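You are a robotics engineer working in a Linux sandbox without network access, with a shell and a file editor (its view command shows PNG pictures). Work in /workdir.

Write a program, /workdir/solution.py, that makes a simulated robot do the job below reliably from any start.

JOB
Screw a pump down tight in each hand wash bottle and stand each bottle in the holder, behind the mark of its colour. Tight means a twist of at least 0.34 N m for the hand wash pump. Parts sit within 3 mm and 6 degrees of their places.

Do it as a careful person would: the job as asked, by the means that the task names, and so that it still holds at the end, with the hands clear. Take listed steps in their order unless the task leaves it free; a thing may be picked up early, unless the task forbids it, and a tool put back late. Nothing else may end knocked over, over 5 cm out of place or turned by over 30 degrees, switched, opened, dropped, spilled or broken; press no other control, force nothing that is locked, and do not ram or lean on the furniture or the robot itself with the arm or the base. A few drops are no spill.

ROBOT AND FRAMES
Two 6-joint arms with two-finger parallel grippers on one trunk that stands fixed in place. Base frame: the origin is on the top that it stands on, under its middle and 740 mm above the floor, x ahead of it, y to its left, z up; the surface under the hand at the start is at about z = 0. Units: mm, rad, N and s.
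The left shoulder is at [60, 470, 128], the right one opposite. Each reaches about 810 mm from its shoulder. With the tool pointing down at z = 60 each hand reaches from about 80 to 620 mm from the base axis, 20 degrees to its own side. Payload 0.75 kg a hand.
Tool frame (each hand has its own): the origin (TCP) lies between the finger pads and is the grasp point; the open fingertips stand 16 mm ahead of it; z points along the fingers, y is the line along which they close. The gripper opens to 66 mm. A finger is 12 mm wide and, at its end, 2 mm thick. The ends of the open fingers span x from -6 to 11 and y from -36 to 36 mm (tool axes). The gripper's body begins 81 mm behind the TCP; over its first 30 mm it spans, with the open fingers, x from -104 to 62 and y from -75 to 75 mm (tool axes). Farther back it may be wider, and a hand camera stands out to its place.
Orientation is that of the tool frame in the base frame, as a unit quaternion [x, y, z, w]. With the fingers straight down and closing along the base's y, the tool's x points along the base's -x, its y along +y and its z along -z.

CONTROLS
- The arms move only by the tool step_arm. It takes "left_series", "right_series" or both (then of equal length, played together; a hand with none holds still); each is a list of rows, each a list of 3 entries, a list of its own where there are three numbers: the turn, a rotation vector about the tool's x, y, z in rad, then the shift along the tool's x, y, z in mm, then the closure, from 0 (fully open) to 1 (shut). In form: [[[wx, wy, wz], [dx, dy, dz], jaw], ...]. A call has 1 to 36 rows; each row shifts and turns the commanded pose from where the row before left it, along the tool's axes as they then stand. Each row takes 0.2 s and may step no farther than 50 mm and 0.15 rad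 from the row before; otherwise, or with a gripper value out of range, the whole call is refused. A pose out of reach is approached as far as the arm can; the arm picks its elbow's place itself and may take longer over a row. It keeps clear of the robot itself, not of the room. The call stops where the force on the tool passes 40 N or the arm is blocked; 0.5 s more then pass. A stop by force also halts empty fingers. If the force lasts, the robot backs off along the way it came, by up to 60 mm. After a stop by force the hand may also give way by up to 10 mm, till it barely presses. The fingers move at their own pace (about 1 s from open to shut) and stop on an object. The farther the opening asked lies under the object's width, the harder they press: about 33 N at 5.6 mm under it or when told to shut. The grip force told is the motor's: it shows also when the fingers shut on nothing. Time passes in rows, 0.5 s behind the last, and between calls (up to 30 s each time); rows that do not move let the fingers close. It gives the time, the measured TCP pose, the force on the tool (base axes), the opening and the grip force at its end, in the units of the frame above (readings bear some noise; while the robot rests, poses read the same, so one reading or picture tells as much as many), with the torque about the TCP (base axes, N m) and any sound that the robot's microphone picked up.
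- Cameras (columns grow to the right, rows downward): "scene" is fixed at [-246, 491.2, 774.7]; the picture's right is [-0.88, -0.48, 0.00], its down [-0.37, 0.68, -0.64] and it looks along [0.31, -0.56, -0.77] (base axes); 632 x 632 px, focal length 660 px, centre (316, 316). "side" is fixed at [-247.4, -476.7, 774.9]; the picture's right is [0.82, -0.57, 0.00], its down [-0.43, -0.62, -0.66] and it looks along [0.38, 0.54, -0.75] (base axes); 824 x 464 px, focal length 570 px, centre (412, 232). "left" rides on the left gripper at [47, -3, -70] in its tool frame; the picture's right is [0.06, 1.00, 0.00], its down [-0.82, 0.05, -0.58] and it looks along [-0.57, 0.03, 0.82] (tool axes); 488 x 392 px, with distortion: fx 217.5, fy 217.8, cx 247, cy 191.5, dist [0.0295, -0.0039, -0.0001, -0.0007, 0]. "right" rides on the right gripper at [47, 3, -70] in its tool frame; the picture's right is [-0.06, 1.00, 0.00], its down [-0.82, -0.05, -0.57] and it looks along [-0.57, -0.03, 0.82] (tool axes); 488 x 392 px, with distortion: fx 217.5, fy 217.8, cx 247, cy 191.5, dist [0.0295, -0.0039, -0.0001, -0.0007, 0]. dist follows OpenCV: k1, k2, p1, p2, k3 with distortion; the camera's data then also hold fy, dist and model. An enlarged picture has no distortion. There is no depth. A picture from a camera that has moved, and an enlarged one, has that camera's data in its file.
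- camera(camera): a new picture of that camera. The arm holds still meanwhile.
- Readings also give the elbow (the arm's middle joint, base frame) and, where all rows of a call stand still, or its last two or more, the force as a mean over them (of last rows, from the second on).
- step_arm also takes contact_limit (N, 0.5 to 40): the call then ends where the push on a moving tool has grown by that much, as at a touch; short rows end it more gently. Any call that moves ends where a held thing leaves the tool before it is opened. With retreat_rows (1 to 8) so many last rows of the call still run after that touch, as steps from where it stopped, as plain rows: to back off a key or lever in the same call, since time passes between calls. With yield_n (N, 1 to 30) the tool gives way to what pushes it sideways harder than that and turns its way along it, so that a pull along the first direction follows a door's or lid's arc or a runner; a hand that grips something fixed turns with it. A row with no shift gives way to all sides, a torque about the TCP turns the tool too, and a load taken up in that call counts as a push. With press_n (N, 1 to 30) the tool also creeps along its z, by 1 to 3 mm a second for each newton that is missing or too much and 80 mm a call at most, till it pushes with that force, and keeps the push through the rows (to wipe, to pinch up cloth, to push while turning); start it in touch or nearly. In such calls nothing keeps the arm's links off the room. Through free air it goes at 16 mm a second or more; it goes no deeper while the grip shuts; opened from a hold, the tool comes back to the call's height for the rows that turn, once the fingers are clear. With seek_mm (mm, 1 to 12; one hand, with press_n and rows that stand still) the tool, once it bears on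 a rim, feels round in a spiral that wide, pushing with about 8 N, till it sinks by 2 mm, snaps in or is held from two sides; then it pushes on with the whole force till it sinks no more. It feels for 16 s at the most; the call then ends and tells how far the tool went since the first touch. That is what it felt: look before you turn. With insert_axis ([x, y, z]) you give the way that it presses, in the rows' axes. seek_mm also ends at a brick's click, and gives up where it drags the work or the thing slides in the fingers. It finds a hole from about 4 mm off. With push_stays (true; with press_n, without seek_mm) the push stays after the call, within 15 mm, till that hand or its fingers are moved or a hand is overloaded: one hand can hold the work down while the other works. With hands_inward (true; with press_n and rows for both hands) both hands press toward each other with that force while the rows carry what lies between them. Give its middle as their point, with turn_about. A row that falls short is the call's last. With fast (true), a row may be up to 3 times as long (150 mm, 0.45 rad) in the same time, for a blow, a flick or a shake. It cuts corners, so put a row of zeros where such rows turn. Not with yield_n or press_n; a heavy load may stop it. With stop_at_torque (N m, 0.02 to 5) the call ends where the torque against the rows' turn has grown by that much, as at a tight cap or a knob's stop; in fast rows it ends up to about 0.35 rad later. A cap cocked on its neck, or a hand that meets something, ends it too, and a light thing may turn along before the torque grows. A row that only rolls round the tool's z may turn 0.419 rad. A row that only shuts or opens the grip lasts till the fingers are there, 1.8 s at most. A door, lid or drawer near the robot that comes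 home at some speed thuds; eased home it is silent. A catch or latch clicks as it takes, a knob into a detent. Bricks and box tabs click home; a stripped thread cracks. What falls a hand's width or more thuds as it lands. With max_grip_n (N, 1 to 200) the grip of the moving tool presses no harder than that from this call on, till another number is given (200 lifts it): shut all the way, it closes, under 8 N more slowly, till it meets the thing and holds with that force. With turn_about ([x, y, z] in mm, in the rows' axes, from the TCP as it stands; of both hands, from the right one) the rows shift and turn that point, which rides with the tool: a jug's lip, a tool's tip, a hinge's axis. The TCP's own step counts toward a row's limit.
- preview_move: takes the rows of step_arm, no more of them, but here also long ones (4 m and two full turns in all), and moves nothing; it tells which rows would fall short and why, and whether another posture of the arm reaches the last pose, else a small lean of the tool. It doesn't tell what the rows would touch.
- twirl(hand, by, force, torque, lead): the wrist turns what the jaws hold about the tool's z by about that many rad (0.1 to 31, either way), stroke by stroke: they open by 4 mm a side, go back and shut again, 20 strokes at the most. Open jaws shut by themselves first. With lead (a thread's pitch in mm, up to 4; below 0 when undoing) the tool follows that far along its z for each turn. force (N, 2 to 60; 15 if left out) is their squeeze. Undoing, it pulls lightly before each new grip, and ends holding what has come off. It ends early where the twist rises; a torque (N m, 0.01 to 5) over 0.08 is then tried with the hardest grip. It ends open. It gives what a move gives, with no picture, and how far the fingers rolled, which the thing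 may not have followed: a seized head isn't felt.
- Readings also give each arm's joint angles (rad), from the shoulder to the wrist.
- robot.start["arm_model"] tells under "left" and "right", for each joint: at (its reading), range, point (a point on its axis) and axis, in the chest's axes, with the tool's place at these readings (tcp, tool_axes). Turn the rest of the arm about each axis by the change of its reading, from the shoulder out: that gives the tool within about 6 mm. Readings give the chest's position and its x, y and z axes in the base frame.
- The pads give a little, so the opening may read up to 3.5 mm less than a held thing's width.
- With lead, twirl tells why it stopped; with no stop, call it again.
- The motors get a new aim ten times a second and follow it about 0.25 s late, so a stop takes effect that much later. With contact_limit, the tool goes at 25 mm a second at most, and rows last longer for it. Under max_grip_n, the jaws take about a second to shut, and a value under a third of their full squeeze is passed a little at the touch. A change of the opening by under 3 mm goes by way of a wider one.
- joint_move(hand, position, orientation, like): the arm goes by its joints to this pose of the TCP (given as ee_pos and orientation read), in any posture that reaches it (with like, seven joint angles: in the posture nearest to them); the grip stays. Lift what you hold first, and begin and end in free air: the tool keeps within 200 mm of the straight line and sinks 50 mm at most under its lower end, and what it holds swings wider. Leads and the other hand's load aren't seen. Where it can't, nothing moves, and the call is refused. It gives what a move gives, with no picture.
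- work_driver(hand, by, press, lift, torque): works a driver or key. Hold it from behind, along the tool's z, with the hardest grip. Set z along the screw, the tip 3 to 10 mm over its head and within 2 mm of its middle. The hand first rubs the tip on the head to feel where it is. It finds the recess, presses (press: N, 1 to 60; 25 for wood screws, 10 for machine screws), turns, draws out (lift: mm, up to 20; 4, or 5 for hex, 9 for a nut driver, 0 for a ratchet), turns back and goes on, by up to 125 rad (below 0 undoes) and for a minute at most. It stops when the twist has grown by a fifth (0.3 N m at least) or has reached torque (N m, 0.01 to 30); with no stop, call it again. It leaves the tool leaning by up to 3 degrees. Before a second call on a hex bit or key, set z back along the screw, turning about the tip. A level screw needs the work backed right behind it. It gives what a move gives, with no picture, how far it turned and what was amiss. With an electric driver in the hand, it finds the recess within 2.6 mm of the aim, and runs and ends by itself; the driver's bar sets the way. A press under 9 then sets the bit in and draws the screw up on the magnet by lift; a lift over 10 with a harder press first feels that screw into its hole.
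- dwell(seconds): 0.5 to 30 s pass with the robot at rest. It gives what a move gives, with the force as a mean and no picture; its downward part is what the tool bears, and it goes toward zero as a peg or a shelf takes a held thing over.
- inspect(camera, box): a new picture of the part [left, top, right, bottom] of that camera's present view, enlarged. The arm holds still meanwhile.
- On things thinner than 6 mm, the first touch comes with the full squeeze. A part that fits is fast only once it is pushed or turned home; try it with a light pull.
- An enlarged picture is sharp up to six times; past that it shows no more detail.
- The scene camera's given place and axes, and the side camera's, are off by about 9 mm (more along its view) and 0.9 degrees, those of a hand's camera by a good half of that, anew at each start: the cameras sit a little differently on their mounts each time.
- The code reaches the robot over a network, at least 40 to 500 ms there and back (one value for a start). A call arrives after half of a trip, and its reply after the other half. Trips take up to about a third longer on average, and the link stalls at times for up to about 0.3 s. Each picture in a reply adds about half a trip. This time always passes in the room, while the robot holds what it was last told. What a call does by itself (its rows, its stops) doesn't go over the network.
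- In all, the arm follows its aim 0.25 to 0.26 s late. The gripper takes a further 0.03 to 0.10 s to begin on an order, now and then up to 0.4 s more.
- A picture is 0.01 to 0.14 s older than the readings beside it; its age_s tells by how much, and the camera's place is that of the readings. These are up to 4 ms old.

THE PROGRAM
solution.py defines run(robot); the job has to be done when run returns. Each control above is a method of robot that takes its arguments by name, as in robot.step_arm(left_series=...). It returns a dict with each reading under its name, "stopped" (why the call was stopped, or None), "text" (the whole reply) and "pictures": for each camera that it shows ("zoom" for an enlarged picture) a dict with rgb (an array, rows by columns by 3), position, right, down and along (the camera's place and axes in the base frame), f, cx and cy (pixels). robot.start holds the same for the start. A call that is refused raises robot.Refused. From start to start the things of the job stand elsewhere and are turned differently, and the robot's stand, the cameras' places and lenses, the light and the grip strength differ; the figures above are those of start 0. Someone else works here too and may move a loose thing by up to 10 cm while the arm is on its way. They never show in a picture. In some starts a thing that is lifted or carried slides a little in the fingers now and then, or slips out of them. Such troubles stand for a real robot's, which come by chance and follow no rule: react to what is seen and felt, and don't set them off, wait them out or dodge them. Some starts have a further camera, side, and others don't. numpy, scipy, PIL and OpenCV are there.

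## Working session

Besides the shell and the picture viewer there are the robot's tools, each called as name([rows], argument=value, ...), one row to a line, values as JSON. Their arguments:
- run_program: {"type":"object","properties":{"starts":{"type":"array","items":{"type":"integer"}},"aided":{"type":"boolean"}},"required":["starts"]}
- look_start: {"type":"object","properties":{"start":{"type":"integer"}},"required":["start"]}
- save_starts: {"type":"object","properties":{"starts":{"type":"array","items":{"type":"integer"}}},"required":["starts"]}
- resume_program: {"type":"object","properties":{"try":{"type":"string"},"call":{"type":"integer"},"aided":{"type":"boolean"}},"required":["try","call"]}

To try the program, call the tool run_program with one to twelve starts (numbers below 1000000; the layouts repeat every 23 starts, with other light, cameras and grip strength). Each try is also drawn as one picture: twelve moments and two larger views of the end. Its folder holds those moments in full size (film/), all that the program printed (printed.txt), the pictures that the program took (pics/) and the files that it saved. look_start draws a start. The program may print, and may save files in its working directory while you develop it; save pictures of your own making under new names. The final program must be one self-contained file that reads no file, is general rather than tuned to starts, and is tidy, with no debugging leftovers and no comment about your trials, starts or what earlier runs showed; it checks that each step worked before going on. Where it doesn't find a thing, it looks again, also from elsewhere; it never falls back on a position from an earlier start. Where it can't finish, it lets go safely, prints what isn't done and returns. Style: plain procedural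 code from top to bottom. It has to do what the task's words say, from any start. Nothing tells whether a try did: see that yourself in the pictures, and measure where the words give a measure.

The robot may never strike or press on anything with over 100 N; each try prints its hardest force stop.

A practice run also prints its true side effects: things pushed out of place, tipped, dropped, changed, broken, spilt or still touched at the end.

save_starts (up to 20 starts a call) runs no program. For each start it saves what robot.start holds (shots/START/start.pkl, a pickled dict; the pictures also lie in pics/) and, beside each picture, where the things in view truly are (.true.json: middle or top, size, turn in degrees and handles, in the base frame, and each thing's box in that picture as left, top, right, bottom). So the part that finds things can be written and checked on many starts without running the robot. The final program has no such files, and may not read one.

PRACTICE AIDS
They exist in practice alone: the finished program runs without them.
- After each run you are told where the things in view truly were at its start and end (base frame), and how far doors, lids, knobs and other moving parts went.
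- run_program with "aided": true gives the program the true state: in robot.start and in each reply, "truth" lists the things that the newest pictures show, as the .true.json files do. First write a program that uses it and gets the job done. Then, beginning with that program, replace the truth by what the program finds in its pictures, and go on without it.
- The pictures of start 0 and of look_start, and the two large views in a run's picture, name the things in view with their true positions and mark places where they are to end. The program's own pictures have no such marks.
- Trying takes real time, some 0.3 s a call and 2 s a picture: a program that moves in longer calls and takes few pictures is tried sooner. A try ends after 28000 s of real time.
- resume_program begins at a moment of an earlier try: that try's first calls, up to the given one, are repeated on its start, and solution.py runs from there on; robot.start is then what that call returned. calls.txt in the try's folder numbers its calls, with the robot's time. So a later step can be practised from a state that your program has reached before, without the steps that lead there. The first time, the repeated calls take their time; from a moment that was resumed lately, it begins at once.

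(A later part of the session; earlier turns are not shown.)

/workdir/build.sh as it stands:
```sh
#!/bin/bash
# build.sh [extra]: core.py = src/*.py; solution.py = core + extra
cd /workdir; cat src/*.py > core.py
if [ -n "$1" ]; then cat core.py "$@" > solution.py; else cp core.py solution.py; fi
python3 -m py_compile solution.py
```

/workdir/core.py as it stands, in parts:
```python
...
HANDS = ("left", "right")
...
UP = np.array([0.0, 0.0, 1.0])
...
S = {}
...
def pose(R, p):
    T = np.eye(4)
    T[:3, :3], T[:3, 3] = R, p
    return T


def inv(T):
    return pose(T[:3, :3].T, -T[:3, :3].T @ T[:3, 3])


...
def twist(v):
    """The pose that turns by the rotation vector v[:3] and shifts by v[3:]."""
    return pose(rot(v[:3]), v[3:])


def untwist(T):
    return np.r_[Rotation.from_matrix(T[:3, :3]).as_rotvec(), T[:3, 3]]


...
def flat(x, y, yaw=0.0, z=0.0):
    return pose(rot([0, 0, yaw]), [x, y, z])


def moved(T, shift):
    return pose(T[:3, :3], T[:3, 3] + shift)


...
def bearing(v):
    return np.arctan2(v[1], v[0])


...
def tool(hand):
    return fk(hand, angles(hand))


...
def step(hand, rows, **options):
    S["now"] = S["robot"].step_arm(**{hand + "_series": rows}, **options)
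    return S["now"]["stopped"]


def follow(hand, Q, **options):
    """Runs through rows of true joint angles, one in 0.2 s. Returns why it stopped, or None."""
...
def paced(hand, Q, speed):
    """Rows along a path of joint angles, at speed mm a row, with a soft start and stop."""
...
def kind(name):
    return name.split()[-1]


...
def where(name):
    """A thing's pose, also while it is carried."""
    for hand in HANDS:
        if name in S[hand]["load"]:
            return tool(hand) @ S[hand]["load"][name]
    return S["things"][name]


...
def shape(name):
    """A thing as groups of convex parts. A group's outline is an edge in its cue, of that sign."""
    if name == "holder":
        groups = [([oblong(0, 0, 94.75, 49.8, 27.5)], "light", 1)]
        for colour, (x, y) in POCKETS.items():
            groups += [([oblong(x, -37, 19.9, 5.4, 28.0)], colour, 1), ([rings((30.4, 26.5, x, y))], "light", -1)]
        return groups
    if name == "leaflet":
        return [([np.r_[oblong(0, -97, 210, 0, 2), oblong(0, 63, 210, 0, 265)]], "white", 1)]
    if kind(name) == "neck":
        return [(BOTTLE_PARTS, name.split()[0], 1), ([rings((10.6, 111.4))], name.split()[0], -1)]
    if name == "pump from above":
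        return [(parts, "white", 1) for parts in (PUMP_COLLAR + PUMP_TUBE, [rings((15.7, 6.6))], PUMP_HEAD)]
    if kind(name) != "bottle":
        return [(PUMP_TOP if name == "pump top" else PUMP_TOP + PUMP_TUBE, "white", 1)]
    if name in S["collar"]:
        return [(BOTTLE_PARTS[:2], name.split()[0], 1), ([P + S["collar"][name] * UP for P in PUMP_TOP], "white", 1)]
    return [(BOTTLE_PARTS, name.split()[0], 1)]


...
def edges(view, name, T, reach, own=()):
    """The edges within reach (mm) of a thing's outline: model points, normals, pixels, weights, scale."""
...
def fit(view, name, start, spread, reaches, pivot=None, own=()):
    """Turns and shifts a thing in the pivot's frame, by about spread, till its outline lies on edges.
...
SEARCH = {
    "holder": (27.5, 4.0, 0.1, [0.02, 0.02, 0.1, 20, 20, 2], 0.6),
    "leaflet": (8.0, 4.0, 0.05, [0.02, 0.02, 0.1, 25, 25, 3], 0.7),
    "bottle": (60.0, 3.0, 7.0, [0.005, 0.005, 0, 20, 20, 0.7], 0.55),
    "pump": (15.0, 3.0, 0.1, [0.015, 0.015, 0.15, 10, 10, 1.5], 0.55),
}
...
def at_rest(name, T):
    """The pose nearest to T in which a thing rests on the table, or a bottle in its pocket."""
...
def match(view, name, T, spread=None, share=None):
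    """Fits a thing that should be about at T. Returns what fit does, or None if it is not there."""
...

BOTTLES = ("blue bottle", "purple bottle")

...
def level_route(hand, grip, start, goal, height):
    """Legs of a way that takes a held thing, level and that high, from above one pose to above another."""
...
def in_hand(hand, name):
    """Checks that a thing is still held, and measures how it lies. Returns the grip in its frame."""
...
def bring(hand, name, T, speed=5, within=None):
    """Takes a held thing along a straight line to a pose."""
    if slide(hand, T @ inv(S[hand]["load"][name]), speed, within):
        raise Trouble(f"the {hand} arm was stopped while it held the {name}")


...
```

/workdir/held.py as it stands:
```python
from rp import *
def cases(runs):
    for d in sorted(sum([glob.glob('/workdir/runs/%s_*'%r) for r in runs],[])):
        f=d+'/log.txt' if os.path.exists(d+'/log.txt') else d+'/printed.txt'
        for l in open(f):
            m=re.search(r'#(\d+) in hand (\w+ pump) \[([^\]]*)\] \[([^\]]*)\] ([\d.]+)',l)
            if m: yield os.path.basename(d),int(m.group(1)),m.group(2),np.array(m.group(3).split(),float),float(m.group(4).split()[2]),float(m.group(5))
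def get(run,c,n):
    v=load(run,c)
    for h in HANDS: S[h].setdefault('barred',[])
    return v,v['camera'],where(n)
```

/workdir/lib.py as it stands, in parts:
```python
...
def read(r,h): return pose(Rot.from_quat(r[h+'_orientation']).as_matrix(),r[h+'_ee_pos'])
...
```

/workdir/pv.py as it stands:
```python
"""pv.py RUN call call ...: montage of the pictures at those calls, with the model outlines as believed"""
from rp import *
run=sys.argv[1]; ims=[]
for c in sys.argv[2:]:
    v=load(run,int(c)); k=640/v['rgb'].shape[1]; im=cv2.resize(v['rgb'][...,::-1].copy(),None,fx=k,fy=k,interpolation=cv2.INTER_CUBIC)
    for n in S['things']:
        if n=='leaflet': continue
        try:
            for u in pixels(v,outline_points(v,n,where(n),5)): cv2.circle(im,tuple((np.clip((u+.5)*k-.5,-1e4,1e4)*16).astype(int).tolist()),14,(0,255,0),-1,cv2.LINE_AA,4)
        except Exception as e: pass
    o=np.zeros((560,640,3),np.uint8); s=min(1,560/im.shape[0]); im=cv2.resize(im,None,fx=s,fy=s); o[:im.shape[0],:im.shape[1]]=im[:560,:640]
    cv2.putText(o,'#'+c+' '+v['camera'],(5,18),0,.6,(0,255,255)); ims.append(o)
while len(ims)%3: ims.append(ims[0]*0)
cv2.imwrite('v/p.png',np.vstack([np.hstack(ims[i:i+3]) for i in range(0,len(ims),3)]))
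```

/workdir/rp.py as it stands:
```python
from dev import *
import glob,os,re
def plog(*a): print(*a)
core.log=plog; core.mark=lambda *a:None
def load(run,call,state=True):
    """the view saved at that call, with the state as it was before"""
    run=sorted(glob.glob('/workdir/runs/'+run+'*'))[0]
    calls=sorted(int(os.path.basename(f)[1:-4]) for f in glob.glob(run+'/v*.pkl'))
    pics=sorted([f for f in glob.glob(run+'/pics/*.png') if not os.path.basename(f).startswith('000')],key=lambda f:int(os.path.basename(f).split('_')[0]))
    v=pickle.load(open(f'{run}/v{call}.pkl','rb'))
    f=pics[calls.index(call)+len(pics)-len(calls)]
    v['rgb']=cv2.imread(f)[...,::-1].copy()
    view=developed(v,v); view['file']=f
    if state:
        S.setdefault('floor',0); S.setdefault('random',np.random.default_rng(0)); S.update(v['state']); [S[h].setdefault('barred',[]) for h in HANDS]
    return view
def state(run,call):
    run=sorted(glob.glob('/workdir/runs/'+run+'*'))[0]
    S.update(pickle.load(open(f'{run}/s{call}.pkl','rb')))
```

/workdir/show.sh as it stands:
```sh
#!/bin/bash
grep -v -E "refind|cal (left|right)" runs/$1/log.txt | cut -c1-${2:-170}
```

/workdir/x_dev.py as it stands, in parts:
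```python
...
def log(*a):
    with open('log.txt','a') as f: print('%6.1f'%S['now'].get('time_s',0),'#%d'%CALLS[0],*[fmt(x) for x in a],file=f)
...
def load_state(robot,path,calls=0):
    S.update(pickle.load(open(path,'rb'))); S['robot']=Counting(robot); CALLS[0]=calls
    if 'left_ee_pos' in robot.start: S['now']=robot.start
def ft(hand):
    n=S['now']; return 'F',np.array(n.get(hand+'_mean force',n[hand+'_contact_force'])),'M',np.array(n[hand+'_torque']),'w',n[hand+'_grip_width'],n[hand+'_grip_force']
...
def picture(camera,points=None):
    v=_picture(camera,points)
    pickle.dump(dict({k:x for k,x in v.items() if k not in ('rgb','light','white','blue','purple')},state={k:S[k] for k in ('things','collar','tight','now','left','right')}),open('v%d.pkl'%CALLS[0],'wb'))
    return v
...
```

View /workdir/v/p.png

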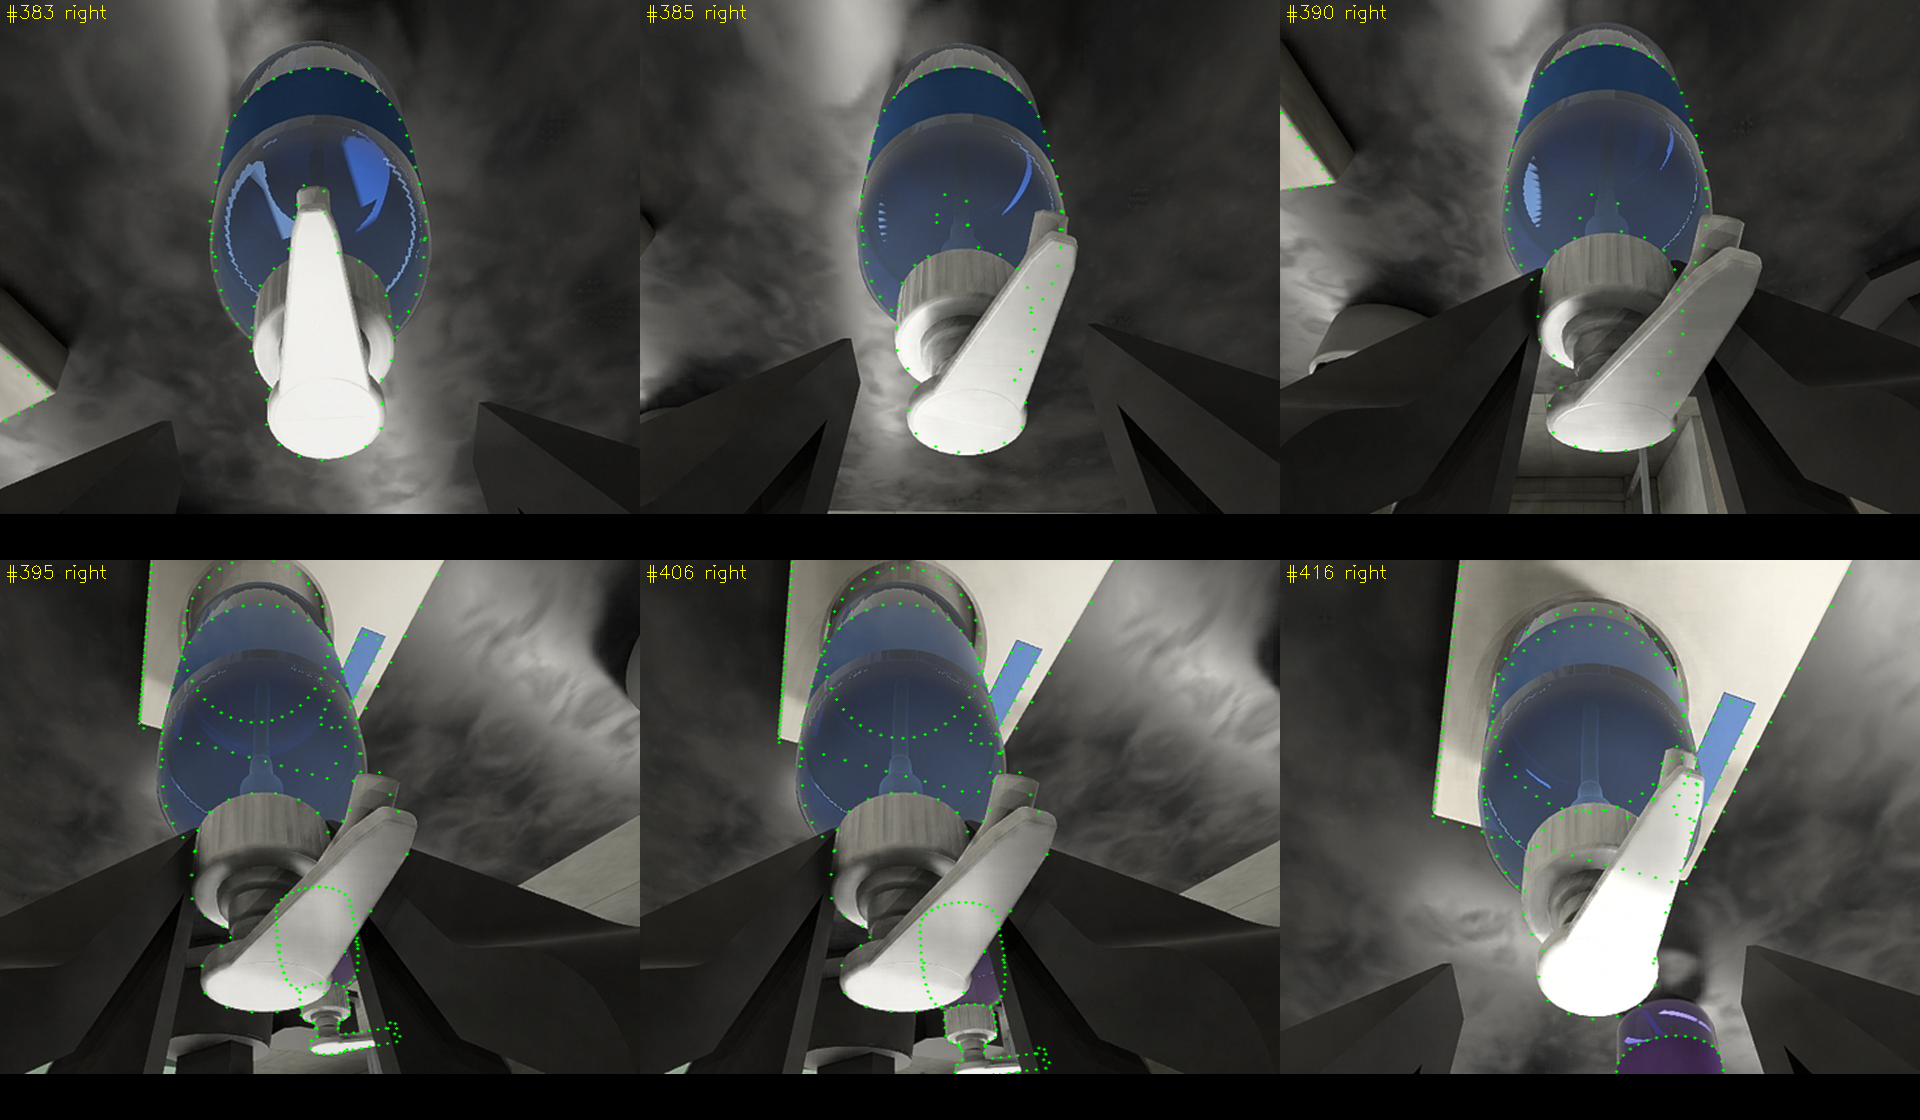

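```bash
cd /workdir && cat > a.py <<'E'
from rp import *
for c in (383,385):
    v=load('025_start13',c); n='blue bottle'; T=S['things'][n]
    r=fit(v,n,at_rest(n,T),np.array(SEARCH['bottle'][3]),(16, 11, 7, 4, 2.5, 1.5)); print(untwist(inv(T)@r[0]),r[1:3])
    sc=[]
    for turn in np.arange(0,2*np.pi,0.2):
        E=edges(v,'pump top',moved(r[0]@flat(0,0,turn),S['collar'][n]*UP),2.5,[n]); sc.append(E[E[:,0]>17,7].sum())
    print(np.round(sc))
    m=match(v,n,T,share=.4); print(untwist(inv(T)@m[0]),m[1:3])
    r=fit(v,n,at_rest(n,T),np.array([0.005,0.005,0.2,20,20,.7]),(7, 4, 2.5, 1.5)); print(untwist(inv(T)@r[0]),r[1:3])
    r=fit(v,n,at_rest(n,T),np.array([0.005,0.005,0.2,20,20,.7]),( 2.5, 1.5)); print(untwist(inv(T)@r[0]),r[1:3])
E
OPENBLAS_NUM_THREADS=1 python3 a.py
```

```text
[-0.    0.   -0.    0.06 -0.45 -0.24] (np.float64(0.9246700396276197), 173)
[15.  8. 21.  7.  4.  3.  3. 12.  2.  2.  1.  2.  1.  2.  0.  0.  1.  1.  6.  5.  6.  4.  4.  2.  6.  5.  2.  4. 10. 17. 12.  8.]
[-0.    0.    0.37  0.08 -0.42 -0.21] (np.float64(0.799914244952022), 157)
[-0.    0.   -0.    0.06 -0.45 -0.24] (np.float64(0.930641217551369), 173)
[-0.    0.   -0.    0.06 -0.45 -0.24] (np.float64(0.9305633311976416), 173)
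[ 0.   -0.   -0.   -0.04  0.16  0.58] (np.float64(0.6260529658199934), 167)
[ 2.  8. 20. 16. 11. 10.  4.  5.  3.  3.  1.  5.  5.  2.  2.  2.  1.  0.  1.  1.  0.  0.  1.  1.  1.  1.  3.  1.  0.  5. 14.  1.]
[-0.   -0.    0.46 -0.02  0.15  0.58] (np.float64(0.6313041930161553), 171)
[ 0.   -0.   -0.05 -0.04  0.16  0.55] (np.float64(0.6391858670356975), 169)
[ 0.   -0.    0.01 -0.03  0.16  0.58] (np.float64(0.6312486959273705), 169)
```

```bash
cd /workdir && grep -l "slipped" runs/*/log.txt runs/*/printed.txt; grep -h "in hand" runs/02[1-5]_*/log.txt | wc -l; for d in runs/02[1-5]_*; do python3 - "$d" <<'E'
import sys,re,numpy as np
d=sys.argv[1]
try: L=open(d+'/log.txt').read().split('\n')
except: sys.exit()
for l in L:
    m=re.search(r'#(\d+) in hand (\w+ \w+) \[([^\]]*)\]',l)
    if m:
        x=np.array(m.group(3).split(),float)
        if 'bottle' in m.group(2) and (np.abs(x[:2]).max()>2 or np.abs(x[3:]).max()>2): print(d,l[:150])
E
done; ls runs/025_start13
```

```text
303
runs/025_start12  669.3 #345 in hand blue bottle [-0.29  0.07  0.34 -0.83 -0.82 -2.44] [  69.76 -146.44   47.42] 0.96 157 F [ 0.1  9.1 -4.7] M [-0.06  0.   -0.04] w 29
runs/025_start13  748.8 #390 in hand blue bottle [ 5.89  0.25 19.7  -0.37 -0.1  -0.01] [ 218.75 -167.49   41.01] 0.91 147 F [-0.2 -1.2 -3.8] M [0.11 0.02 0.01] w 30.40
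runs/025_start15  460.8 #216 in hand purple bottle [-0.02 -2.93  0.32  1.52 -0.4  -0.58] [ 16.9  190.5    9.09] 0.94 79 F [ 0.   0.2 -4.1] M [-0.03  0.01 -0.04] w 23.9
runs/025_start15  466.1 #219 in hand purple bottle [-0.17 -3.34 -0.57  1.39 -0.3   7.15] [116.13 253.59   2.  ] 0.94 99 F [-0.1 -4.  -1.4] M [0.03 0.02 0.03] w 23.90 3
runs/025_start19  915.5 #426 in hand blue bottle [ 3.32 -0.03 21.31 -0.    0.51 -0.02] [202.65  63.9   41.72] 0.93 153 F [-0.5 -3.7 -2.5] M [-0.02  0.02  0.03] w 30.10
runs/025_start6  245.5 #99 in hand blue bottle [-4.35 24.54  2.36  4.76 -0.47  7.93] [ 229.46 -218.2    10.55] 0.94 69 F [-3.4 -1.8 -1.4] M [ 0.04  0.   -0.03] w 24.0
calls.txt
film
film.png
log.txt
pics
printed.txt
s198.pkl
s272.pkl
s375.pkl
s416.pkl
s448.pkl
s456.pkl
s60.pkl
s95.pkl
solution.py
v10.pkl
v102.pkl
v107.pkl
v109.pkl
v110.pkl
v114.pkl
v116.pkl
v120.pkl
v122.pkl
v129.pkl
v13.pkl
v15.pkl
v155.pkl
v17.pkl
v174.pkl
v193.pkl
v20.pkl
v202.pkl
v203.pkl
v204.pkl
v205.pkl
v209.pkl
v212.pkl
v22.pkl
v221.pkl
v223.pkl
v229.pkl
v232.pkl
v233.pkl
v234.pkl
v235.pkl
v236.pkl
v238.pkl
v245.pkl
v247.pkl
v25.pkl
v253.pkl
v259.pkl
v260.pkl
v261.pkl
v263.pkl
v265.pkl
v27.pkl
v274.pkl
v275.pkl
v277.pkl
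v279.pkl
v285.pkl
v287.pkl
v288.pkl
v29.pkl
v292.pkl
v294.pkl
v301.pkl
v308.pkl
v32.pkl
v332.pkl
v34.pkl
v353.pkl
v36.pkl
v369.pkl
v38.pkl
v380.pkl
v381.pkl
v382.pkl
v383.pkl
v385.pkl
v390.pkl
v395.pkl
v396.pkl
v397.pkl
v398.pkl
v399.pkl
v40.pkl
v400.pkl
v406.pkl
v416.pkl
v421.pkl
v422.pkl
v423.pkl
v424.pkl
v425.pkl
v427.pkl
v43.pkl
v432.pkl
v436.pkl
v437.pkl
v438.pkl
v439.pkl
v442.pkl
v448.pkl
v450.pkl
v451.pkl
v455.pkl
v46.pkl
v48.pkl
v5.pkl
v51.pkl
v54.pkl
v56.pkl
v57.pkl
v58.pkl
v59.pkl
v6.pkl
v60.pkl
v64.pkl
v65.pkl
v66.pkl
v68.pkl
v73.pkl
v75.pkl
v8.pkl
v81.pkl
v84.pkl
v85.pkl
v86.pkl
v87.pkl
v90.pkl
v92.pkl
v97.pkl
v99.pkl
```

```bash
cd /workdir && ./show.sh 025_start6 200 | awk '/#(8[0-9]|9[0-9]|1[01][0-9]) /'; ./show.sh 025_start15 200 | awk '/#(2[0-3][0-9]) /'; python3 pv.py 025_start6 $(ls runs/025_start6/v*.pkl | sed 's/.*v//;s/.pkl//' | sort -n | awk '$1>=90 && $1<=112' | head -6)
```

```text
 209.7 #80 down [-0.63 -0.12 -1.71] F [0.6 0.5 4.2] M [0.12 0.2  0.01] w 3.20 32.90
 214.4 #84 sight right second pump ([ 174.07 -284.9    15.67] [-0.3   0.22 -0.13] 0.83 164)
 214.4 #84 STATION blue bottle second pump right [ 280. -240.    0.] -1.63
 219.2 #85 SHIFT blue bottle right [ 280. -240.    0.] 8.00 True [  0.     3.14   0.     0.     0.   114.94]
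 227.2 #88 sight right blue bottle ([  24.63 -141.06    0.6 ] [-1.77 -1.35  0.67] 0.95 117)
 231.5 #90 sight right blue bottle ([  24.77 -141.85   -0.02] [ 0.14 -0.78 -0.62] 0.96 114)
 235.9 #93 at grip [ 0.    0.01 -0.    0.42  0.23  0.88]
 237.9 #95 gripped [ 0.    0.   -0.    0.22  0.11  0.85] F [-0.13  4.04  0.  ] M [ 0.1  -0.02  0.04] w 23.90 32.70
 239.5 #97 in hand blue bottle [ 0.08 -0.24  0.59  0.49 -0.24 -0.02] [  22.66 -143.6     7.31] 0.92 84 F [-0.3 -0.6 -3.4] M [ 0.04 -0.04 -0.03] w 23.90 32.90
 245.5 #99 in hand blue bottle [-4.35 24.54  2.36  4.76 -0.47  7.93] [ 229.46 -218.2    10.55] 0.94 69 F [-3.4 -1.8 -1.4] M [ 0.04  0.   -0.03] w 24.00 33.50
 253.9 #101 down [3.62 2.09 2.99] F [ 0.1 -0.1  9.9] M [-0.14  0.08 -0.01] w 24.00 33.20
 259.0 #105 sight right blue bottle ([ 257.46 -237.71   -0.06] [-26.15   0.2   -0.06] 0.54 83)
 275.5 #113 sight left blue bottle ([ 252.31 -235.79    0.56] [-0.95  0.17  0.95] 0.95 126)
 278.0 #115 sight left blue bottle ([ 252.37 -236.13    0.16] [ 0.06 -0.33 -0.4 ] 0.89 131)
 446.7 #207 sight left purple bottle ([ 16.92 195.52  -0.44] [ 0.06 -1.06 -0.42] 0.94 131)
 451.9 #209 sight left purple bottle ([ 17.26 194.25  -0.92] [ 0.34 -1.26 -0.48] 1.00 113)
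 456.9 #212 at grip [ 0.   -0.   -0.    0.05 -0.3   0.78]
 459.1 #214 gripped [ 0.   -0.   -0.   -0.4  -0.38  0.46] F [ 0.53  2.03 -0.37] M [ 0.08 -0.05  0.01] w 23.90 33.00
 460.8 #216 in hand purple bottle [-0.02 -2.93  0.32  1.52 -0.4  -0.58] [ 16.9  190.5    9.09] 0.94 79 F [ 0.   0.2 -4.1] M [-0.03  0.01 -0.04] w 23.90 33.00
 466.1 #219 in hand purple bottle [-0.17 -3.34 -0.57  1.39 -0.3   7.15] [116.13 253.59   2.  ] 0.94 99 F [-0.1 -4.  -1.4] M [0.03 0.02 0.03] w 23.90 33.60
 470.2 #221 down [-0.97 -0.07  2.03] F [-1.   0.2 14.3] M [0.12 0.16 0.08] w 23.90 32.20
 475.1 #225 sight left purple bottle ([109.58 265.82  -0.74] [-4.45 10.89 -0.74] 0.87 137)
 492.0 #234 sight right purple bottle ([112.09 265.04  -0.03] [ 2.52 -0.79  0.71] 0.94 127)
 498.1 #239 sight right purple bottle ([111.62 264.82  -0.76] [-0.47 -0.21 -0.73] 0.91 120)
```

View /workdir/v/p.png

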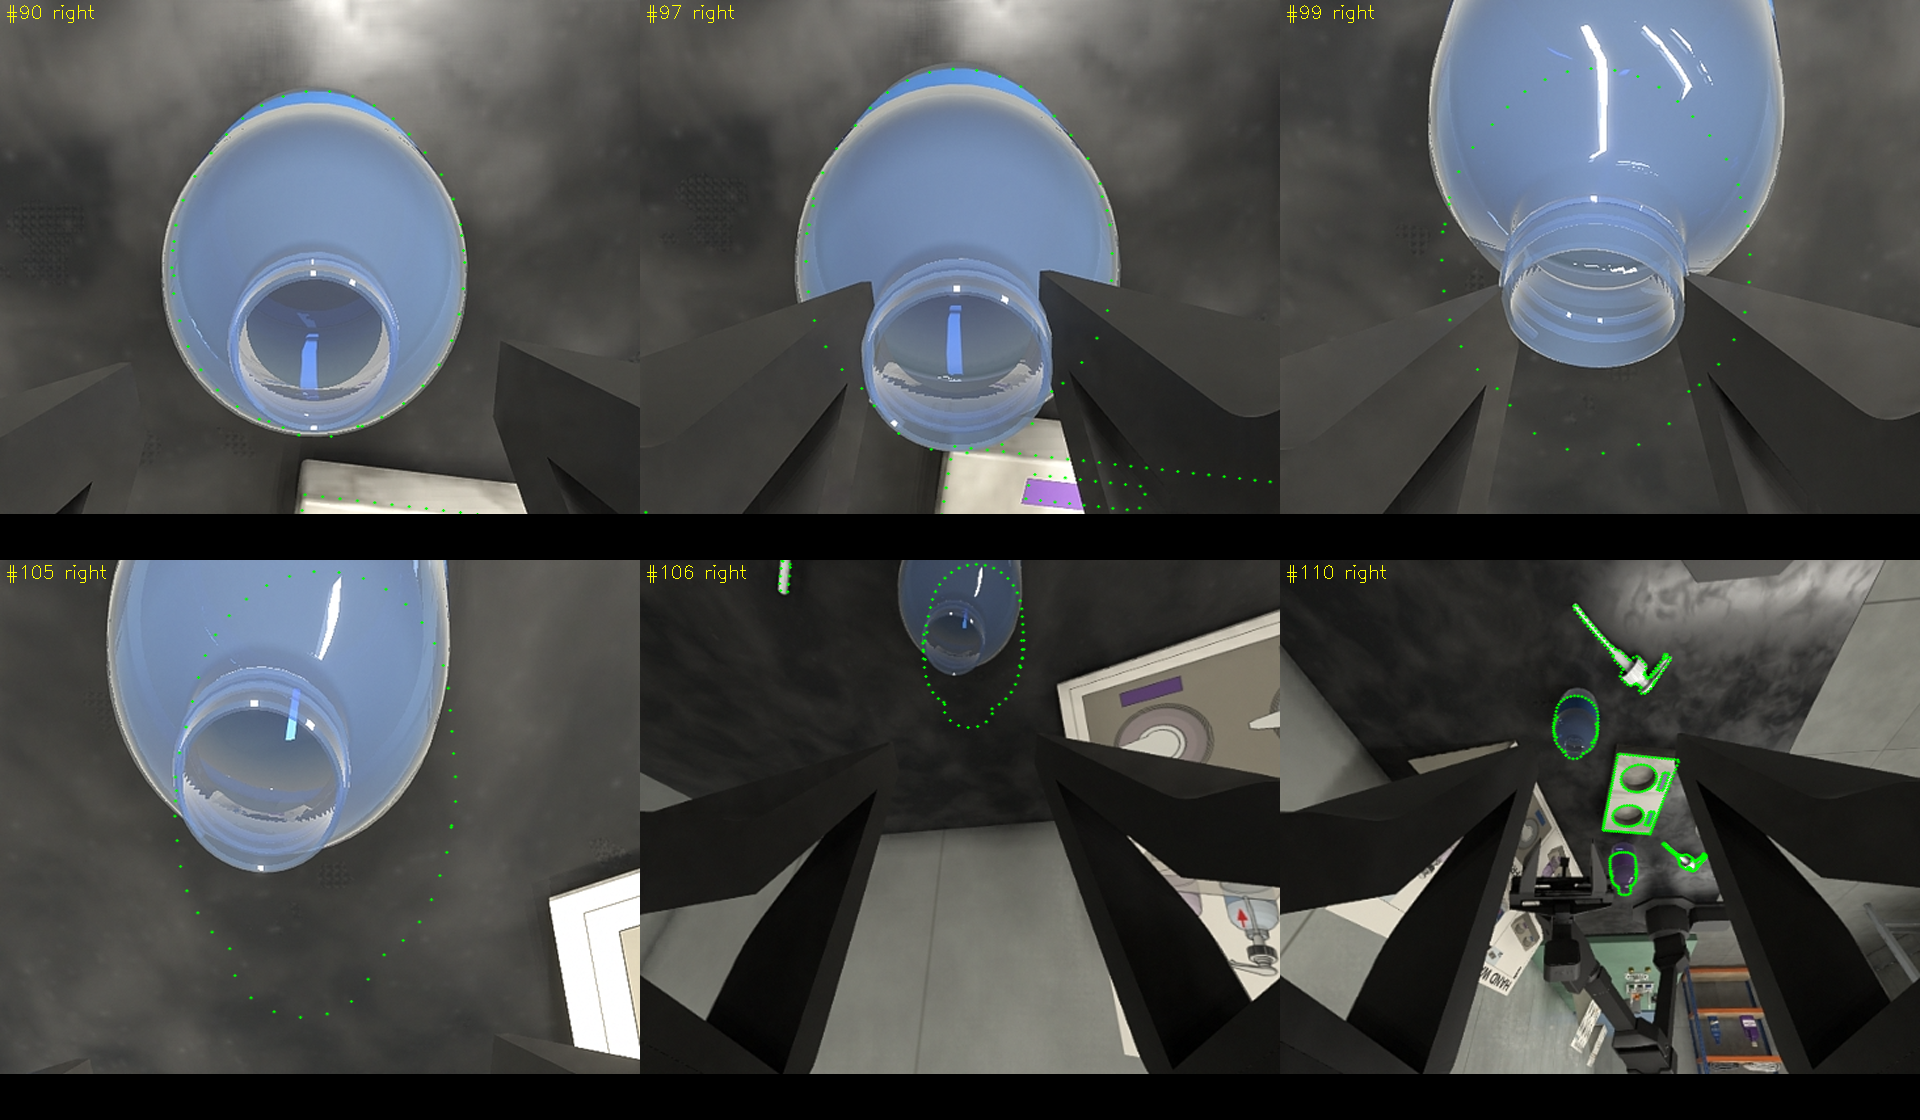

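```bash
cd /workdir && cat > a.py <<'E'
import sys,re,glob,numpy as np
for d in sorted(glob.glob('runs/0[12][0-9]_*')):
    try: L=open(d+'/log.txt').read().split('\n')
    except:
        L=open(d+'/printed.txt').read().split('\n')
    out=[]
    for l in L:
        if ' gripped ' in l: out.append('|')
        m=re.search(r'#(\d+) in hand (\w+ \w+) \[([^\]]*)\] \[([^\]]*)\].* w ([\d.]+) ([\d.]+)',l)
        if m:
            x=np.array(m.group(3).split(),float); z=float(m.group(4).split()[2]); w=float(m.group(5)); f=float(m.group(6))
            tag='P' if 'pump' in m.group(2) else 'N' if w<27 else 'B'
            out.append('%s%s'%(tag,'(%s %.0f° %.1f)'%(m.group(1),np.linalg.norm(x[:3]),np.linalg.norm(x[3:])) if np.linalg.norm(x[3:])>2 or np.linalg.norm(x[:3])>3 else ''))
    s=re.sub(r'\|+','|',''.join(out))
    if len(s)>2: print(d[5:],'%.0fN'%f,s)
E
python3 a.py
```

```text
019_start10 33N |PP|NN
020_start10 33N |PP|NN|PPP(168 5° 1.0)PP(174 7° 1.2)PP(181 7° 2.5)P|NN|PP(274 3° 1.5)P(281 9° 0.7)P(283 5° 1.2)P(288 4° 0.9)P(291 13° 4.3)P(293 4° 1.4)P(298 3° 1.3)P(303 22° 3.7)P|NN|PP(424 1° 2.3)PP(433 6° 4.5)PP|
020_start8 22N |NN|NN(114 5° 8.1)|PPP(170 5° 2.7)PPP|
021_start10 33N |PP|NN|PPPPPPPPPP(177 7° 5.3)PPPP(189 8° 5.4)P|PP|NN|PPPPPP|PPPPPP(442 6° 1.4)P(444 3° 1.0)PPP(455 6° 4.7)PPP|PPPPPPPP(546 4° 1.5)PPPPPP|PPPPPPPPPPPPPPPP|BBBB|BBBB
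021_start8 22N |PP|N(104 2° 2.3)N|PPPPP(157 7° 4.2)PPPPP(171 19° 5.1)P|PP|NN|PP(283 3° 2.5)PPPP|PPPPP(428 9° 6.3)P(430 3° 1.8)PP(437 19° 5.6)PPPPP|BBBB|BBBB
022_start0 33N |NN|PPPPP|PP|NN|PPPPP|BBBB|BBBB
022_start2 31N |PP|NN|P(215 3° 1.4)PPPP|NN|PPPPPPP|BBBB|BBBB
022_start33 33N |PP|NN|PPPPP|P(257 3° 2.6)P|PP|PP|PP|NN|PPPPP|BBBB|BBBB
022_start4 31N |PPPP(101 3° 1.0)P|
022_start5 33N |NN|PP|NN|PPPPP|PPPPPP|BBBB|BBBB
022_start7 34N |NN|PPPPP|PP|PP(265 4° 1.8)PPP|BBBB|BBBB
025_start11 24N |P(84 2° 2.6)P|NN|PPPPP|PP|NN|PPPPP|BBBB|BBBB
025_start12 21N |PPPPP|PP|PPPPP|B(345 0° 2.7)BBB|BBBB
025_start13 27N |NN|PPPPPP|PP|NN|PPPPP|B(390 21° 0.4)BBB|BBBB
025_start14 26N |NN|PPPPP|PP|NN|PP(313 5° 1.0)PPP|BBBB|BBBB
025_start15 33N |NN|PPPPP|NN(219 3° 7.3)|PP(264 3° 2.3)P(269 5° 0.6)PP(273 3° 0.6)PPP|BBBB
025_start18 20N |NN|PPP(117 9° 3.8)PPPPPPP(136 1° 3.4)P(143 40° 10.4)P|P(185 2° 3.3)P|NN|PP(251 8° 4.1)PPPPP(268 7° 5.6)PP(275 1° 3.5)|PPPPP|
025_start19 24N |PP|NN|PPPPPPPP|PP|NN|PPPPP|BB(426 22° 0.5)BB|BBBB
025_start20 23N |NN|PP(122 3° 0.7)PPP|PP|NN|PP(308 3° 4.3)PPP|BBBB|BBBB
025_start22 30N |NN|PPPPP|PP|PPPPPPPP|BBBB|BBBB
025_start4 31N |PPPPP|P(197 4° 3.0)P|NN|PPPPP(276 7° 3.4)|BBBB|BBBB
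025_start6 33N |P(75 6° 2.0)P|NN(99 25° 9.3)|PPPPPP|NN|PPPP(286 4° 1.1)P|BBBB|BBBB
025_start9 33N |PP|N(105 1° 2.4)N|PPPPPP|PP|PPPPPP|BBBBBBBB|BBBB
```

```bash
cd /workdir && sed -n '94,103p' runs/025_start6/calls.txt | cut -c1-260; ls runs/025_start6/s*.pkl; grep -E "#(1[01][0-9]) " runs/020_start8/log.txt runs/020_start8/printed.txt| cut -c1-220; cat x1.py | head -40
```

```text
94 237.1 s step_arm
95 237.9 s step_arm
96 239.5 s step_arm
97 239.6 s inspect
98 245.5 s step_arm
99 245.6 s inspect
100 252.1 s step_arm
101 253.9 s step_arm
102 255.5 s step_arm
103 256.2 s step_arm
runs/025_start6/s122.pkl
runs/025_start6/s217.pkl
runs/025_start6/s260.pkl
runs/025_start6/s368.pkl
runs/025_start6/s408.pkl
runs/025_start6/s440.pkl
runs/025_start6/s444.pkl
runs/025_start6/s61.pkl
runs/020_start8/printed.txt: 237.4 #100    refind right holder ([-0.41 -0.38 -0.07] 1.00 352)
runs/020_start8/printed.txt: 237.4 #100    refind right second pump ([-0.46  0.   -0.05] 0.87 203)
runs/020_start8/printed.txt: 237.4 #101    refind scene blue bottle ([-0.81  0.28  0.12] 0.86 144)
runs/020_start8/printed.txt: 237.4 #102    refind side leaflet ([-18.72   6.27  -2.25] 0.78 90)
runs/020_start8/printed.txt: 237.4 #102 MOVED leaflet [367.95 -38.31  -1.19]
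runs/020_start8/printed.txt: 237.4 #103 sight left purple bottle ([105.97 127.59   0.18] [ 0.37 -0.49  0.17] 0.94 119)
runs/020_start8/printed.txt: 237.4 #104    TEXT ["left joints allow a turn about the tool's z of: [4.363, -1.571]"]
runs/020_start8/printed.txt: 242.1 #105 sight left purple bottle ([105.8  127.81  -0.06] [-0.16  0.23 -0.24] 0.97 116)
runs/020_start8/printed.txt: 242.1 #106    TEXT ["left joints allow a turn about the tool's z of: [4.363, -1.571]"]
runs/020_start8/printed.txt: 245.0 #107    TEXT ["left joints allow a turn about the tool's z of: [4.363, -1.571]"]
runs/020_start8/printed.txt: 246.2 #107 at grip [ 0.    0.   -0.    0.52  0.15  0.64]
runs/020_start8/printed.txt: 246.2 #108    TEXT ["left joints allow a turn about the tool's z of: [4.363, -1.571]"]
runs/020_start8/printed.txt: 247.6 #109    TEXT ["left joints allow a turn about the tool's z of: [4.363, -1.571]"]
runs/020_start8/printed.txt: 248.5 #109 gripped [ 0.    0.01 -0.    1.31  0.1   1.4 ] F [-0.15 -1.75  7.17] M [0.15 0.09 0.  ] w 24.60 21.80
runs/020_start8/printed.txt: 248.5 #110    TEXT ["left joints allow a turn about the tool's z of: [4.363, -1.571]"]
runs/020_start8/printed.txt: 250.3 #111 in hand purple bottle [ 0.01 -0.36  0.42  0.44  0.07  0.26] [103.78 128.29   7.96] 0.95 94 F [ 0.  -0.3 -4.1] M [-0.03 -0.05  0.03] w 24.60 22.60
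runs/020_start8/printed.txt: 250.3 #112    TEXT ["left joints allow a turn about the tool's z of: [4.363, -1.571]"]
runs/020_start8/printed.txt: 252.8 #113    TEXT ["left joints allow a turn about the tool's z of: [4.363, -1.571]"]
runs/020_start8/printed.txt: 253.9 #114 in hand purple bottle [ 4.68 -0.23 -0.5   0.    0.17  8.08] [100.47 152.8    2.51] 0.93 96 F [-0.9 -0.7  6. ] M [-0.26  0.02 -0.03] w 24.40 22.10
runs/020_start8/printed.txt: 253.9 #115    TEXT ["left joints allow a turn about the tool's z of: [4.363, -1.571]"]
runs/020_start8/printed.txt: 256.9 #116    TEXT ["left joints allow a turn about the tool's z of: [4.363, -1.571]"]
runs/020_start8/printed.txt: 258.0 #117    TEXT ["left joints allow a turn about the tool's z of: [4.363, -1.571]"]
runs/020_start8/printed.txt: 259.8 #117 down [-2.33 -2.37  0.69] F [-1.  -2.2  6.5] M [ 0.04 -0.02  0.06] w 24.30 21.90
runs/020_start8/printed.txt: 259.8 #118    TEXT ["left joints allow a turn about the tool's z of: [4.363, -1.571]"]
runs/020_start8/printed.txt: 261.6 #119    TEXT ["left joints allow a turn about the tool's z of: [4.363, -1.571]"]

def run(robot):
    begin(robot)
    global SHOULDER_GUARD
    SHOULDER_GUARD=0
    for h in HANDS: park(h)
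    S['floor']=-100; rnd=np.random.default_rng(int(abs(robot.start['left_ee_pos'][0])*10)); out=[]
    for opening in (45,20,66,45):
      for h in HANDS: set_jaws(h,opening)
      n=len(out)+250
      while len(out)<n:
        h=HANDS[len(out)%2]; c=SHOULDER[h]*[1,1,0]
        d=heading(SENSE[h]*rnd.uniform(0,2.2)); z=rnd.uniform(12,30) if rnd.random()<.5 else rnd.uniform(30,130)
        T=top_grip(c+z*UP,rnd.uniform(-np.pi,np.pi),rnd.uniform(-.95,.95))@pose(rot([rnd.uniform(-.45,.45)*(rnd.random()<.6),0,0]),0)
        Q=ik(h,[moved(T,r*d) for r in np.linspace(250,82,25)])
        ok=(slack(h,Q)>.02)&np.r_[True,np.abs(np.diff(Q,axis=0)).max(1)<.3]
        k=25 if ok.all() else ok.argmin()
        if k<12: continue
        Q=np.r_[np.linspace(S[h]['command'],Q[0],13),Q[1:k]]
        P=chain(h,Q)[0]; rows=[]
        for a,b in zip(P,P[1:]):
            d=untwist(inv(a)@b); rows.append([d[:3].tolist(),d[3:].tolist(),S[h]['jaw']])
        try: t=robot.preview_move(**{h+'_series':rows})['text']
        except robot.Refused as e: t='REFUSED '+str(e)
        out.append((h,opening,Q[1:],t))
    pickle.dump(out,open('probe.pkl','wb')); save_state()grep: runs/020_start8/log.txt: No such file or directory
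```

```bash
cd /workdir && cat > x1.py <<'E'

def run(robot):
    load_state(robot,'/workdir/runs/025_start6/s61.pkl',97)
    S.update(pickle.load(open('/workdir/runs/025_start6/v97.pkl','rb'))['state'])
    for h in HANDS: S[h].setdefault('barred',[])
    hand,name='right','blue bottle'
    grip=in_hand(hand,name)
    start=at_rest(name,where(name)); goal=flat(280,-240,bearing(start[:3,0]))
    H=20
    bring(hand,name,moved(start,H*UP)); in_hand(hand,name)
    for leg in level_route(hand,grip,start,goal,H):
        Q=paced(hand,leg,16)
        for i in range(0,len(Q),4):
            follow(hand,Q[i:i+4])
            try: in_hand(hand,name)
            except Trouble as e:
                log(e,*ft(hand)); picture(hand); picture('scene'); return
E
./build.sh x_dev.py x1.py
```

```text
(no output)
```

resume_program(try="025_start6", call=97)

```text
start 6: the program crashed; ended at 241 s after 2 calls; force stops 0; side effects: none; picture: runs/026_start6/film.png
truly, at the start (base frame, mm): bottle holder middle [163.0, -66.0, 14.0], turned -101.0 degrees; hand wash bottle middle [20.0, -141.0, 56.0], turned -68.0 degrees; hand wash bottle middle [188.0, 123.0, 56.0], turned -122.0 degrees; hand wash pump middle [46.0, 133.0, 11.0], turned -140.0 degrees; hand wash pump middle [129.0, -347.0, 11.0], turned -106.0 degrees; hand wash leaflet middle [422.0, 36.0, 133.0], turned -82.0 degrees
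truly, at the end (base frame, mm): bottle holder middle [163.0, -66.0, 14.0], turned -101.0 degrees; hand wash bottle middle [19.0, -139.0, 56.0], turned -73.0 degrees; hand wash bottle middle [188.0, 123.0, 56.0], turned -122.0 degrees; hand wash pump middle [46.0, 133.0, 11.0], turned -140.0 degrees; hand wash pump middle [186.0, -320.0, 11.0], turned -135.0 degrees; hand wash leaflet middle [422.0, 36.0, 133.0], turned -82.0 degrees
Traceback (most recent call last):
  File "solution.py", line 1913, in run
    bring(hand,name,moved(start,H*UP)); in_hand(hand,name)
                                        ~~~~~~~^^^^^^^^^^^
  File "solution.py", line 1446, in in_hand
    raise Trouble(f"the {name} has slipped out of the hand")
<run_path>.Trouble: the blue bottle has slipped out of the hand
```

```bash
cd /workdir && cat runs/026_start6/log.txt; tail -4 runs/026_start6/calls.txt; python3 - <<'E'
import pickle
s=pickle.load(open('/workdir/runs/025_start6/v97.pkl','rb'))['state']
print({k:v for k,v in s['right'].items() if k in('jaw','held width','laden')})
E
```

```text
 239.5 #98 in hand blue bottle [-0.36 -0.07  0.13  1.47 -0.25  0.17] [  21.34 -142.73    7.12] 0.91 84 F [-0.3 -0.6 -3.4] M [ 0.04 -0.04 -0.03] w 23.90 32.90
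96 239.1 s step_arm
97 239.2 s inspect
98 239.3 s inspect
99 241.1 s step_arm
{'jaw': 1.0, 'laden': True, 'held width': 23.9}
```

```bash
cd /workdir && cat > x1.py <<'E'

def run(robot):
    load_state(robot,'/workdir/runs/025_start6/s61.pkl',97)
    S.update(pickle.load(open('/workdir/runs/025_start6/v97.pkl','rb'))['state'])
    for h in HANDS: S[h].setdefault('barred',[])
    hand,name='right','blue bottle'
    grip=in_hand(hand,name)
    for i in range(8):
        step(hand,[[[0,0,0],[0,0,0],1]])
        try: in_hand(hand,name)
        except Trouble as e:
            log(e,*ft(hand)); picture(hand); picture('scene'); return
    start=at_rest(name,where(name))
    for H in (6,12,18,25):
        bring(hand,name,moved(start,H*UP))
        try: in_hand(hand,name)
        except Trouble as e:
            log(e,*ft(hand)); picture(hand); picture('scene'); return
E
./build.sh x_dev.py x1.py
```

```text
(no output)
```

resume_program(try="025_start6", call=97)

```text
start 6: the program crashed; ended at 253 s after 24 calls; force stops 0; side effects: none; picture: runs/027_start6/film.png
truly, at the start (base frame, mm): bottle holder middle [163.0, -66.0, 14.0], turned -101.0 degrees; hand wash bottle middle [20.0, -141.0, 56.0], turned -68.0 degrees; hand wash bottle middle [188.0, 123.0, 56.0], turned -122.0 degrees; hand wash pump middle [46.0, 133.0, 11.0], turned -140.0 degrees; hand wash pump middle [129.0, -347.0, 11.0], turned -106.0 degrees; hand wash leaflet middle [422.0, 36.0, 133.0], turned -82.0 degrees
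truly, at the end (base frame, mm): bottle holder middle [163.0, -66.0, 14.0], turned -101.0 degrees; hand wash bottle middle [16.0, -128.0, 56.0], turned -70.0 degrees; hand wash bottle middle [188.0, 123.0, 56.0], turned -122.0 degrees; hand wash pump middle [46.0, 133.0, 11.0], turned -140.0 degrees; hand wash pump middle [186.0, -320.0, 11.0], turned -135.0 degrees; hand wash leaflet middle [422.0, 36.0, 133.0], turned -82.0 degrees
Traceback (most recent call last):
  File "solution.py", line 1918, in run
    bring(hand,name,moved(start,H*UP))
    ~~~~~^^^^^^^^^^^^^^^^^^^^^^^^^^^^^
  File "solution.py", line 1460, in bring
    raise Trouble(f"the {hand} arm was stopped while it held the {name}")
<run_path>.Trouble: the right arm was stopped while it held the blue bottle
```

```bash
cd /workdir && cat runs/027_start6/log.txt
```

```text
 239.5 #98 in hand blue bottle [-0.35 -0.07  0.44  1.47 -0.26  0.18] [  21.34 -142.74    7.11] 0.90 84 F [-0.3 -0.6 -3.4] M [ 0.04 -0.04 -0.03] w 23.90 32.90
 240.1 #100 in hand blue bottle [-0.13 -0.05  0.44  0.09 -0.13 -0.12] [  21.47 -141.98    7.42] 0.91 83 F [-0.5   0.23 -4.15] M [ 0.03  0.02 -0.06] w 24.30 32.20
 241.0 #102 in hand blue bottle [-0.04 -0.02  0.28 -0.01 -0.03 -0.04] [  21.52 -141.65    7.76] 0.92 83 F [-0.26  0.06 -4.36] M [ 0.02 -0.01 -0.02] w 24.30 32.90
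 241.9 #104 in hand blue bottle [ 0.   -0.04  0.35  0.07 -0.01 -0.09] [  21.78 -141.92    8.24] 0.93 83 F [-0.35 -0.03 -4.18] M [ 0.04 -0.02 -0.05] w 24.30 32.90
 242.8 #106 in hand blue bottle [-0.02  0.01  0.09 -0.02 -0.01  0.03] [  21.78 -141.6     8.44] 0.92 83 F [-0.28 -0.36 -3.86] M [ 0.02 -0.07 -0.03] w 24.30 32.30
 243.7 #108 in hand blue bottle [ 0.01 -0.01  0.19  0.02 -0.02 -0.03] [  21.77 -141.31    8.76] 0.92 83 F [-0.3  -0.39 -3.89] M [ 0.04 -0.05 -0.03] w 24.30 32.70
 244.7 #110 in hand blue bottle [-0.    0.02 -0.05 -0.03  0.02  0.03] [  21.75 -141.05    8.75] 0.92 83 F [-0.28 -0.46 -3.51] M [ 0.02 -0.02 -0.05] w 24.30 33.30
 245.6 #112 in hand blue bottle [ 0.02 -0.02  0.14  0.03  0.02 -0.03] [  21.76 -140.94    8.98] 0.92 83 F [-0.42 -0.39 -3.75] M [ 0.04  0.   -0.02] w 24.30 32.90
 246.5 #114 in hand blue bottle [-0.02 -0.    0.02  0.   -0.03  0.01] [  21.75 -140.63    9.16] 0.91 83 F [-0.56 -0.28 -3.36] M [ 0.05 -0.02 -0.02] w 24.30 32.80
 248.0 #116 in hand blue bottle [-0.03  0.06 -0.14 -0.09 -0.02  0.1 ] [  20.44 -139.45    5.62] 0.91 83 F [ 0.4 -2.8 -1.2] M [-0.05 -0.01 -0.03] w 24.30 33.00
 249.8 #118 in hand blue bottle [ 0.01  0.01  0.05 -0.01 -0.    0.  ] [  21.31 -139.49   11.72] 0.92 83 F [ 0.9  1.9 -3.2] M [0.   0.01 0.05] w 24.30 32.70
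 251.5 #120 in hand blue bottle [-0.   -0.02  0.15  0.03 -0.01 -0.05] [  21.42 -141.59   16.25] 0.92 83 F [ 0.5  0.  -3.8] M [0.05 0.03 0.02] w 24.30 33.40
 251.5 #121    STOP stopped in row 5 (right hand): the held thing left the tool; the commanded pose is now the measured one
 251.5 #121    TEXT ['stopped in row 5 (right hand): the held thing left the tool; the commanded pose is now the measured one']
```

```bash
cd /workdir && cat > a.py <<'E'
from held import *
def held_fit(view,name,T,tl,all=False):
    model = "pump from above" if kind(name) == "pump" and T[2, 2] > 0.7 else name
    spread=np.array([0.04, 0.1, 0.08, 2.5, 1, 3.5]); R=[]
    piv=pose(tl[:3,:3],T[:3,3]) if kind(name)=='pump' else tl
    for swing,reaches in [(0,(2,1.5,1.2)),(0,(5,3,2,1.5,1.2)),(0,(12,9,7,5,3,2,1.5,1.2))]+[(s*a,(5,3,2,1.5,1.2)) for a in (0.08,0.16,0.3,0.5,0.7) for s in (-1,1)]:
        T0=piv@twist([0,swing,0,0,0,0])@inv(piv)@T
        r=fit(view,model,T0,spread*max(reaches[0]/6,1),reaches,tl,[name])
        R.append((swing,reaches[0],untwist(inv(tl)@r[0]@inv(T)@tl)*[57,57,57,1,1,1],r[1],r[2]))
    return R
if __name__=='__main__':
    C=list(cases(['021','022','025'])); out=[]
    for run,c,n,d,z,sh in C[int(sys.argv[1])::2]:
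        v,h,T=get(run,c,n); tl=tool(h); t=time.time()
        R=held_fit(v,n,T,tl); out.append((run,c,d,z,sh,T[2,2],(inv(tl)@T),R,time.time()-t))
    pickle.dump(out,open('held%s.pkl'%sys.argv[1],'wb'))
E
export OPENBLAS_NUM_THREADS=1; (timeout 560 python3 a.py 0 & timeout 560 python3 a.py 1; wait); ls held*.pkl
```

```text
held0.pkl
held1.pkl
```

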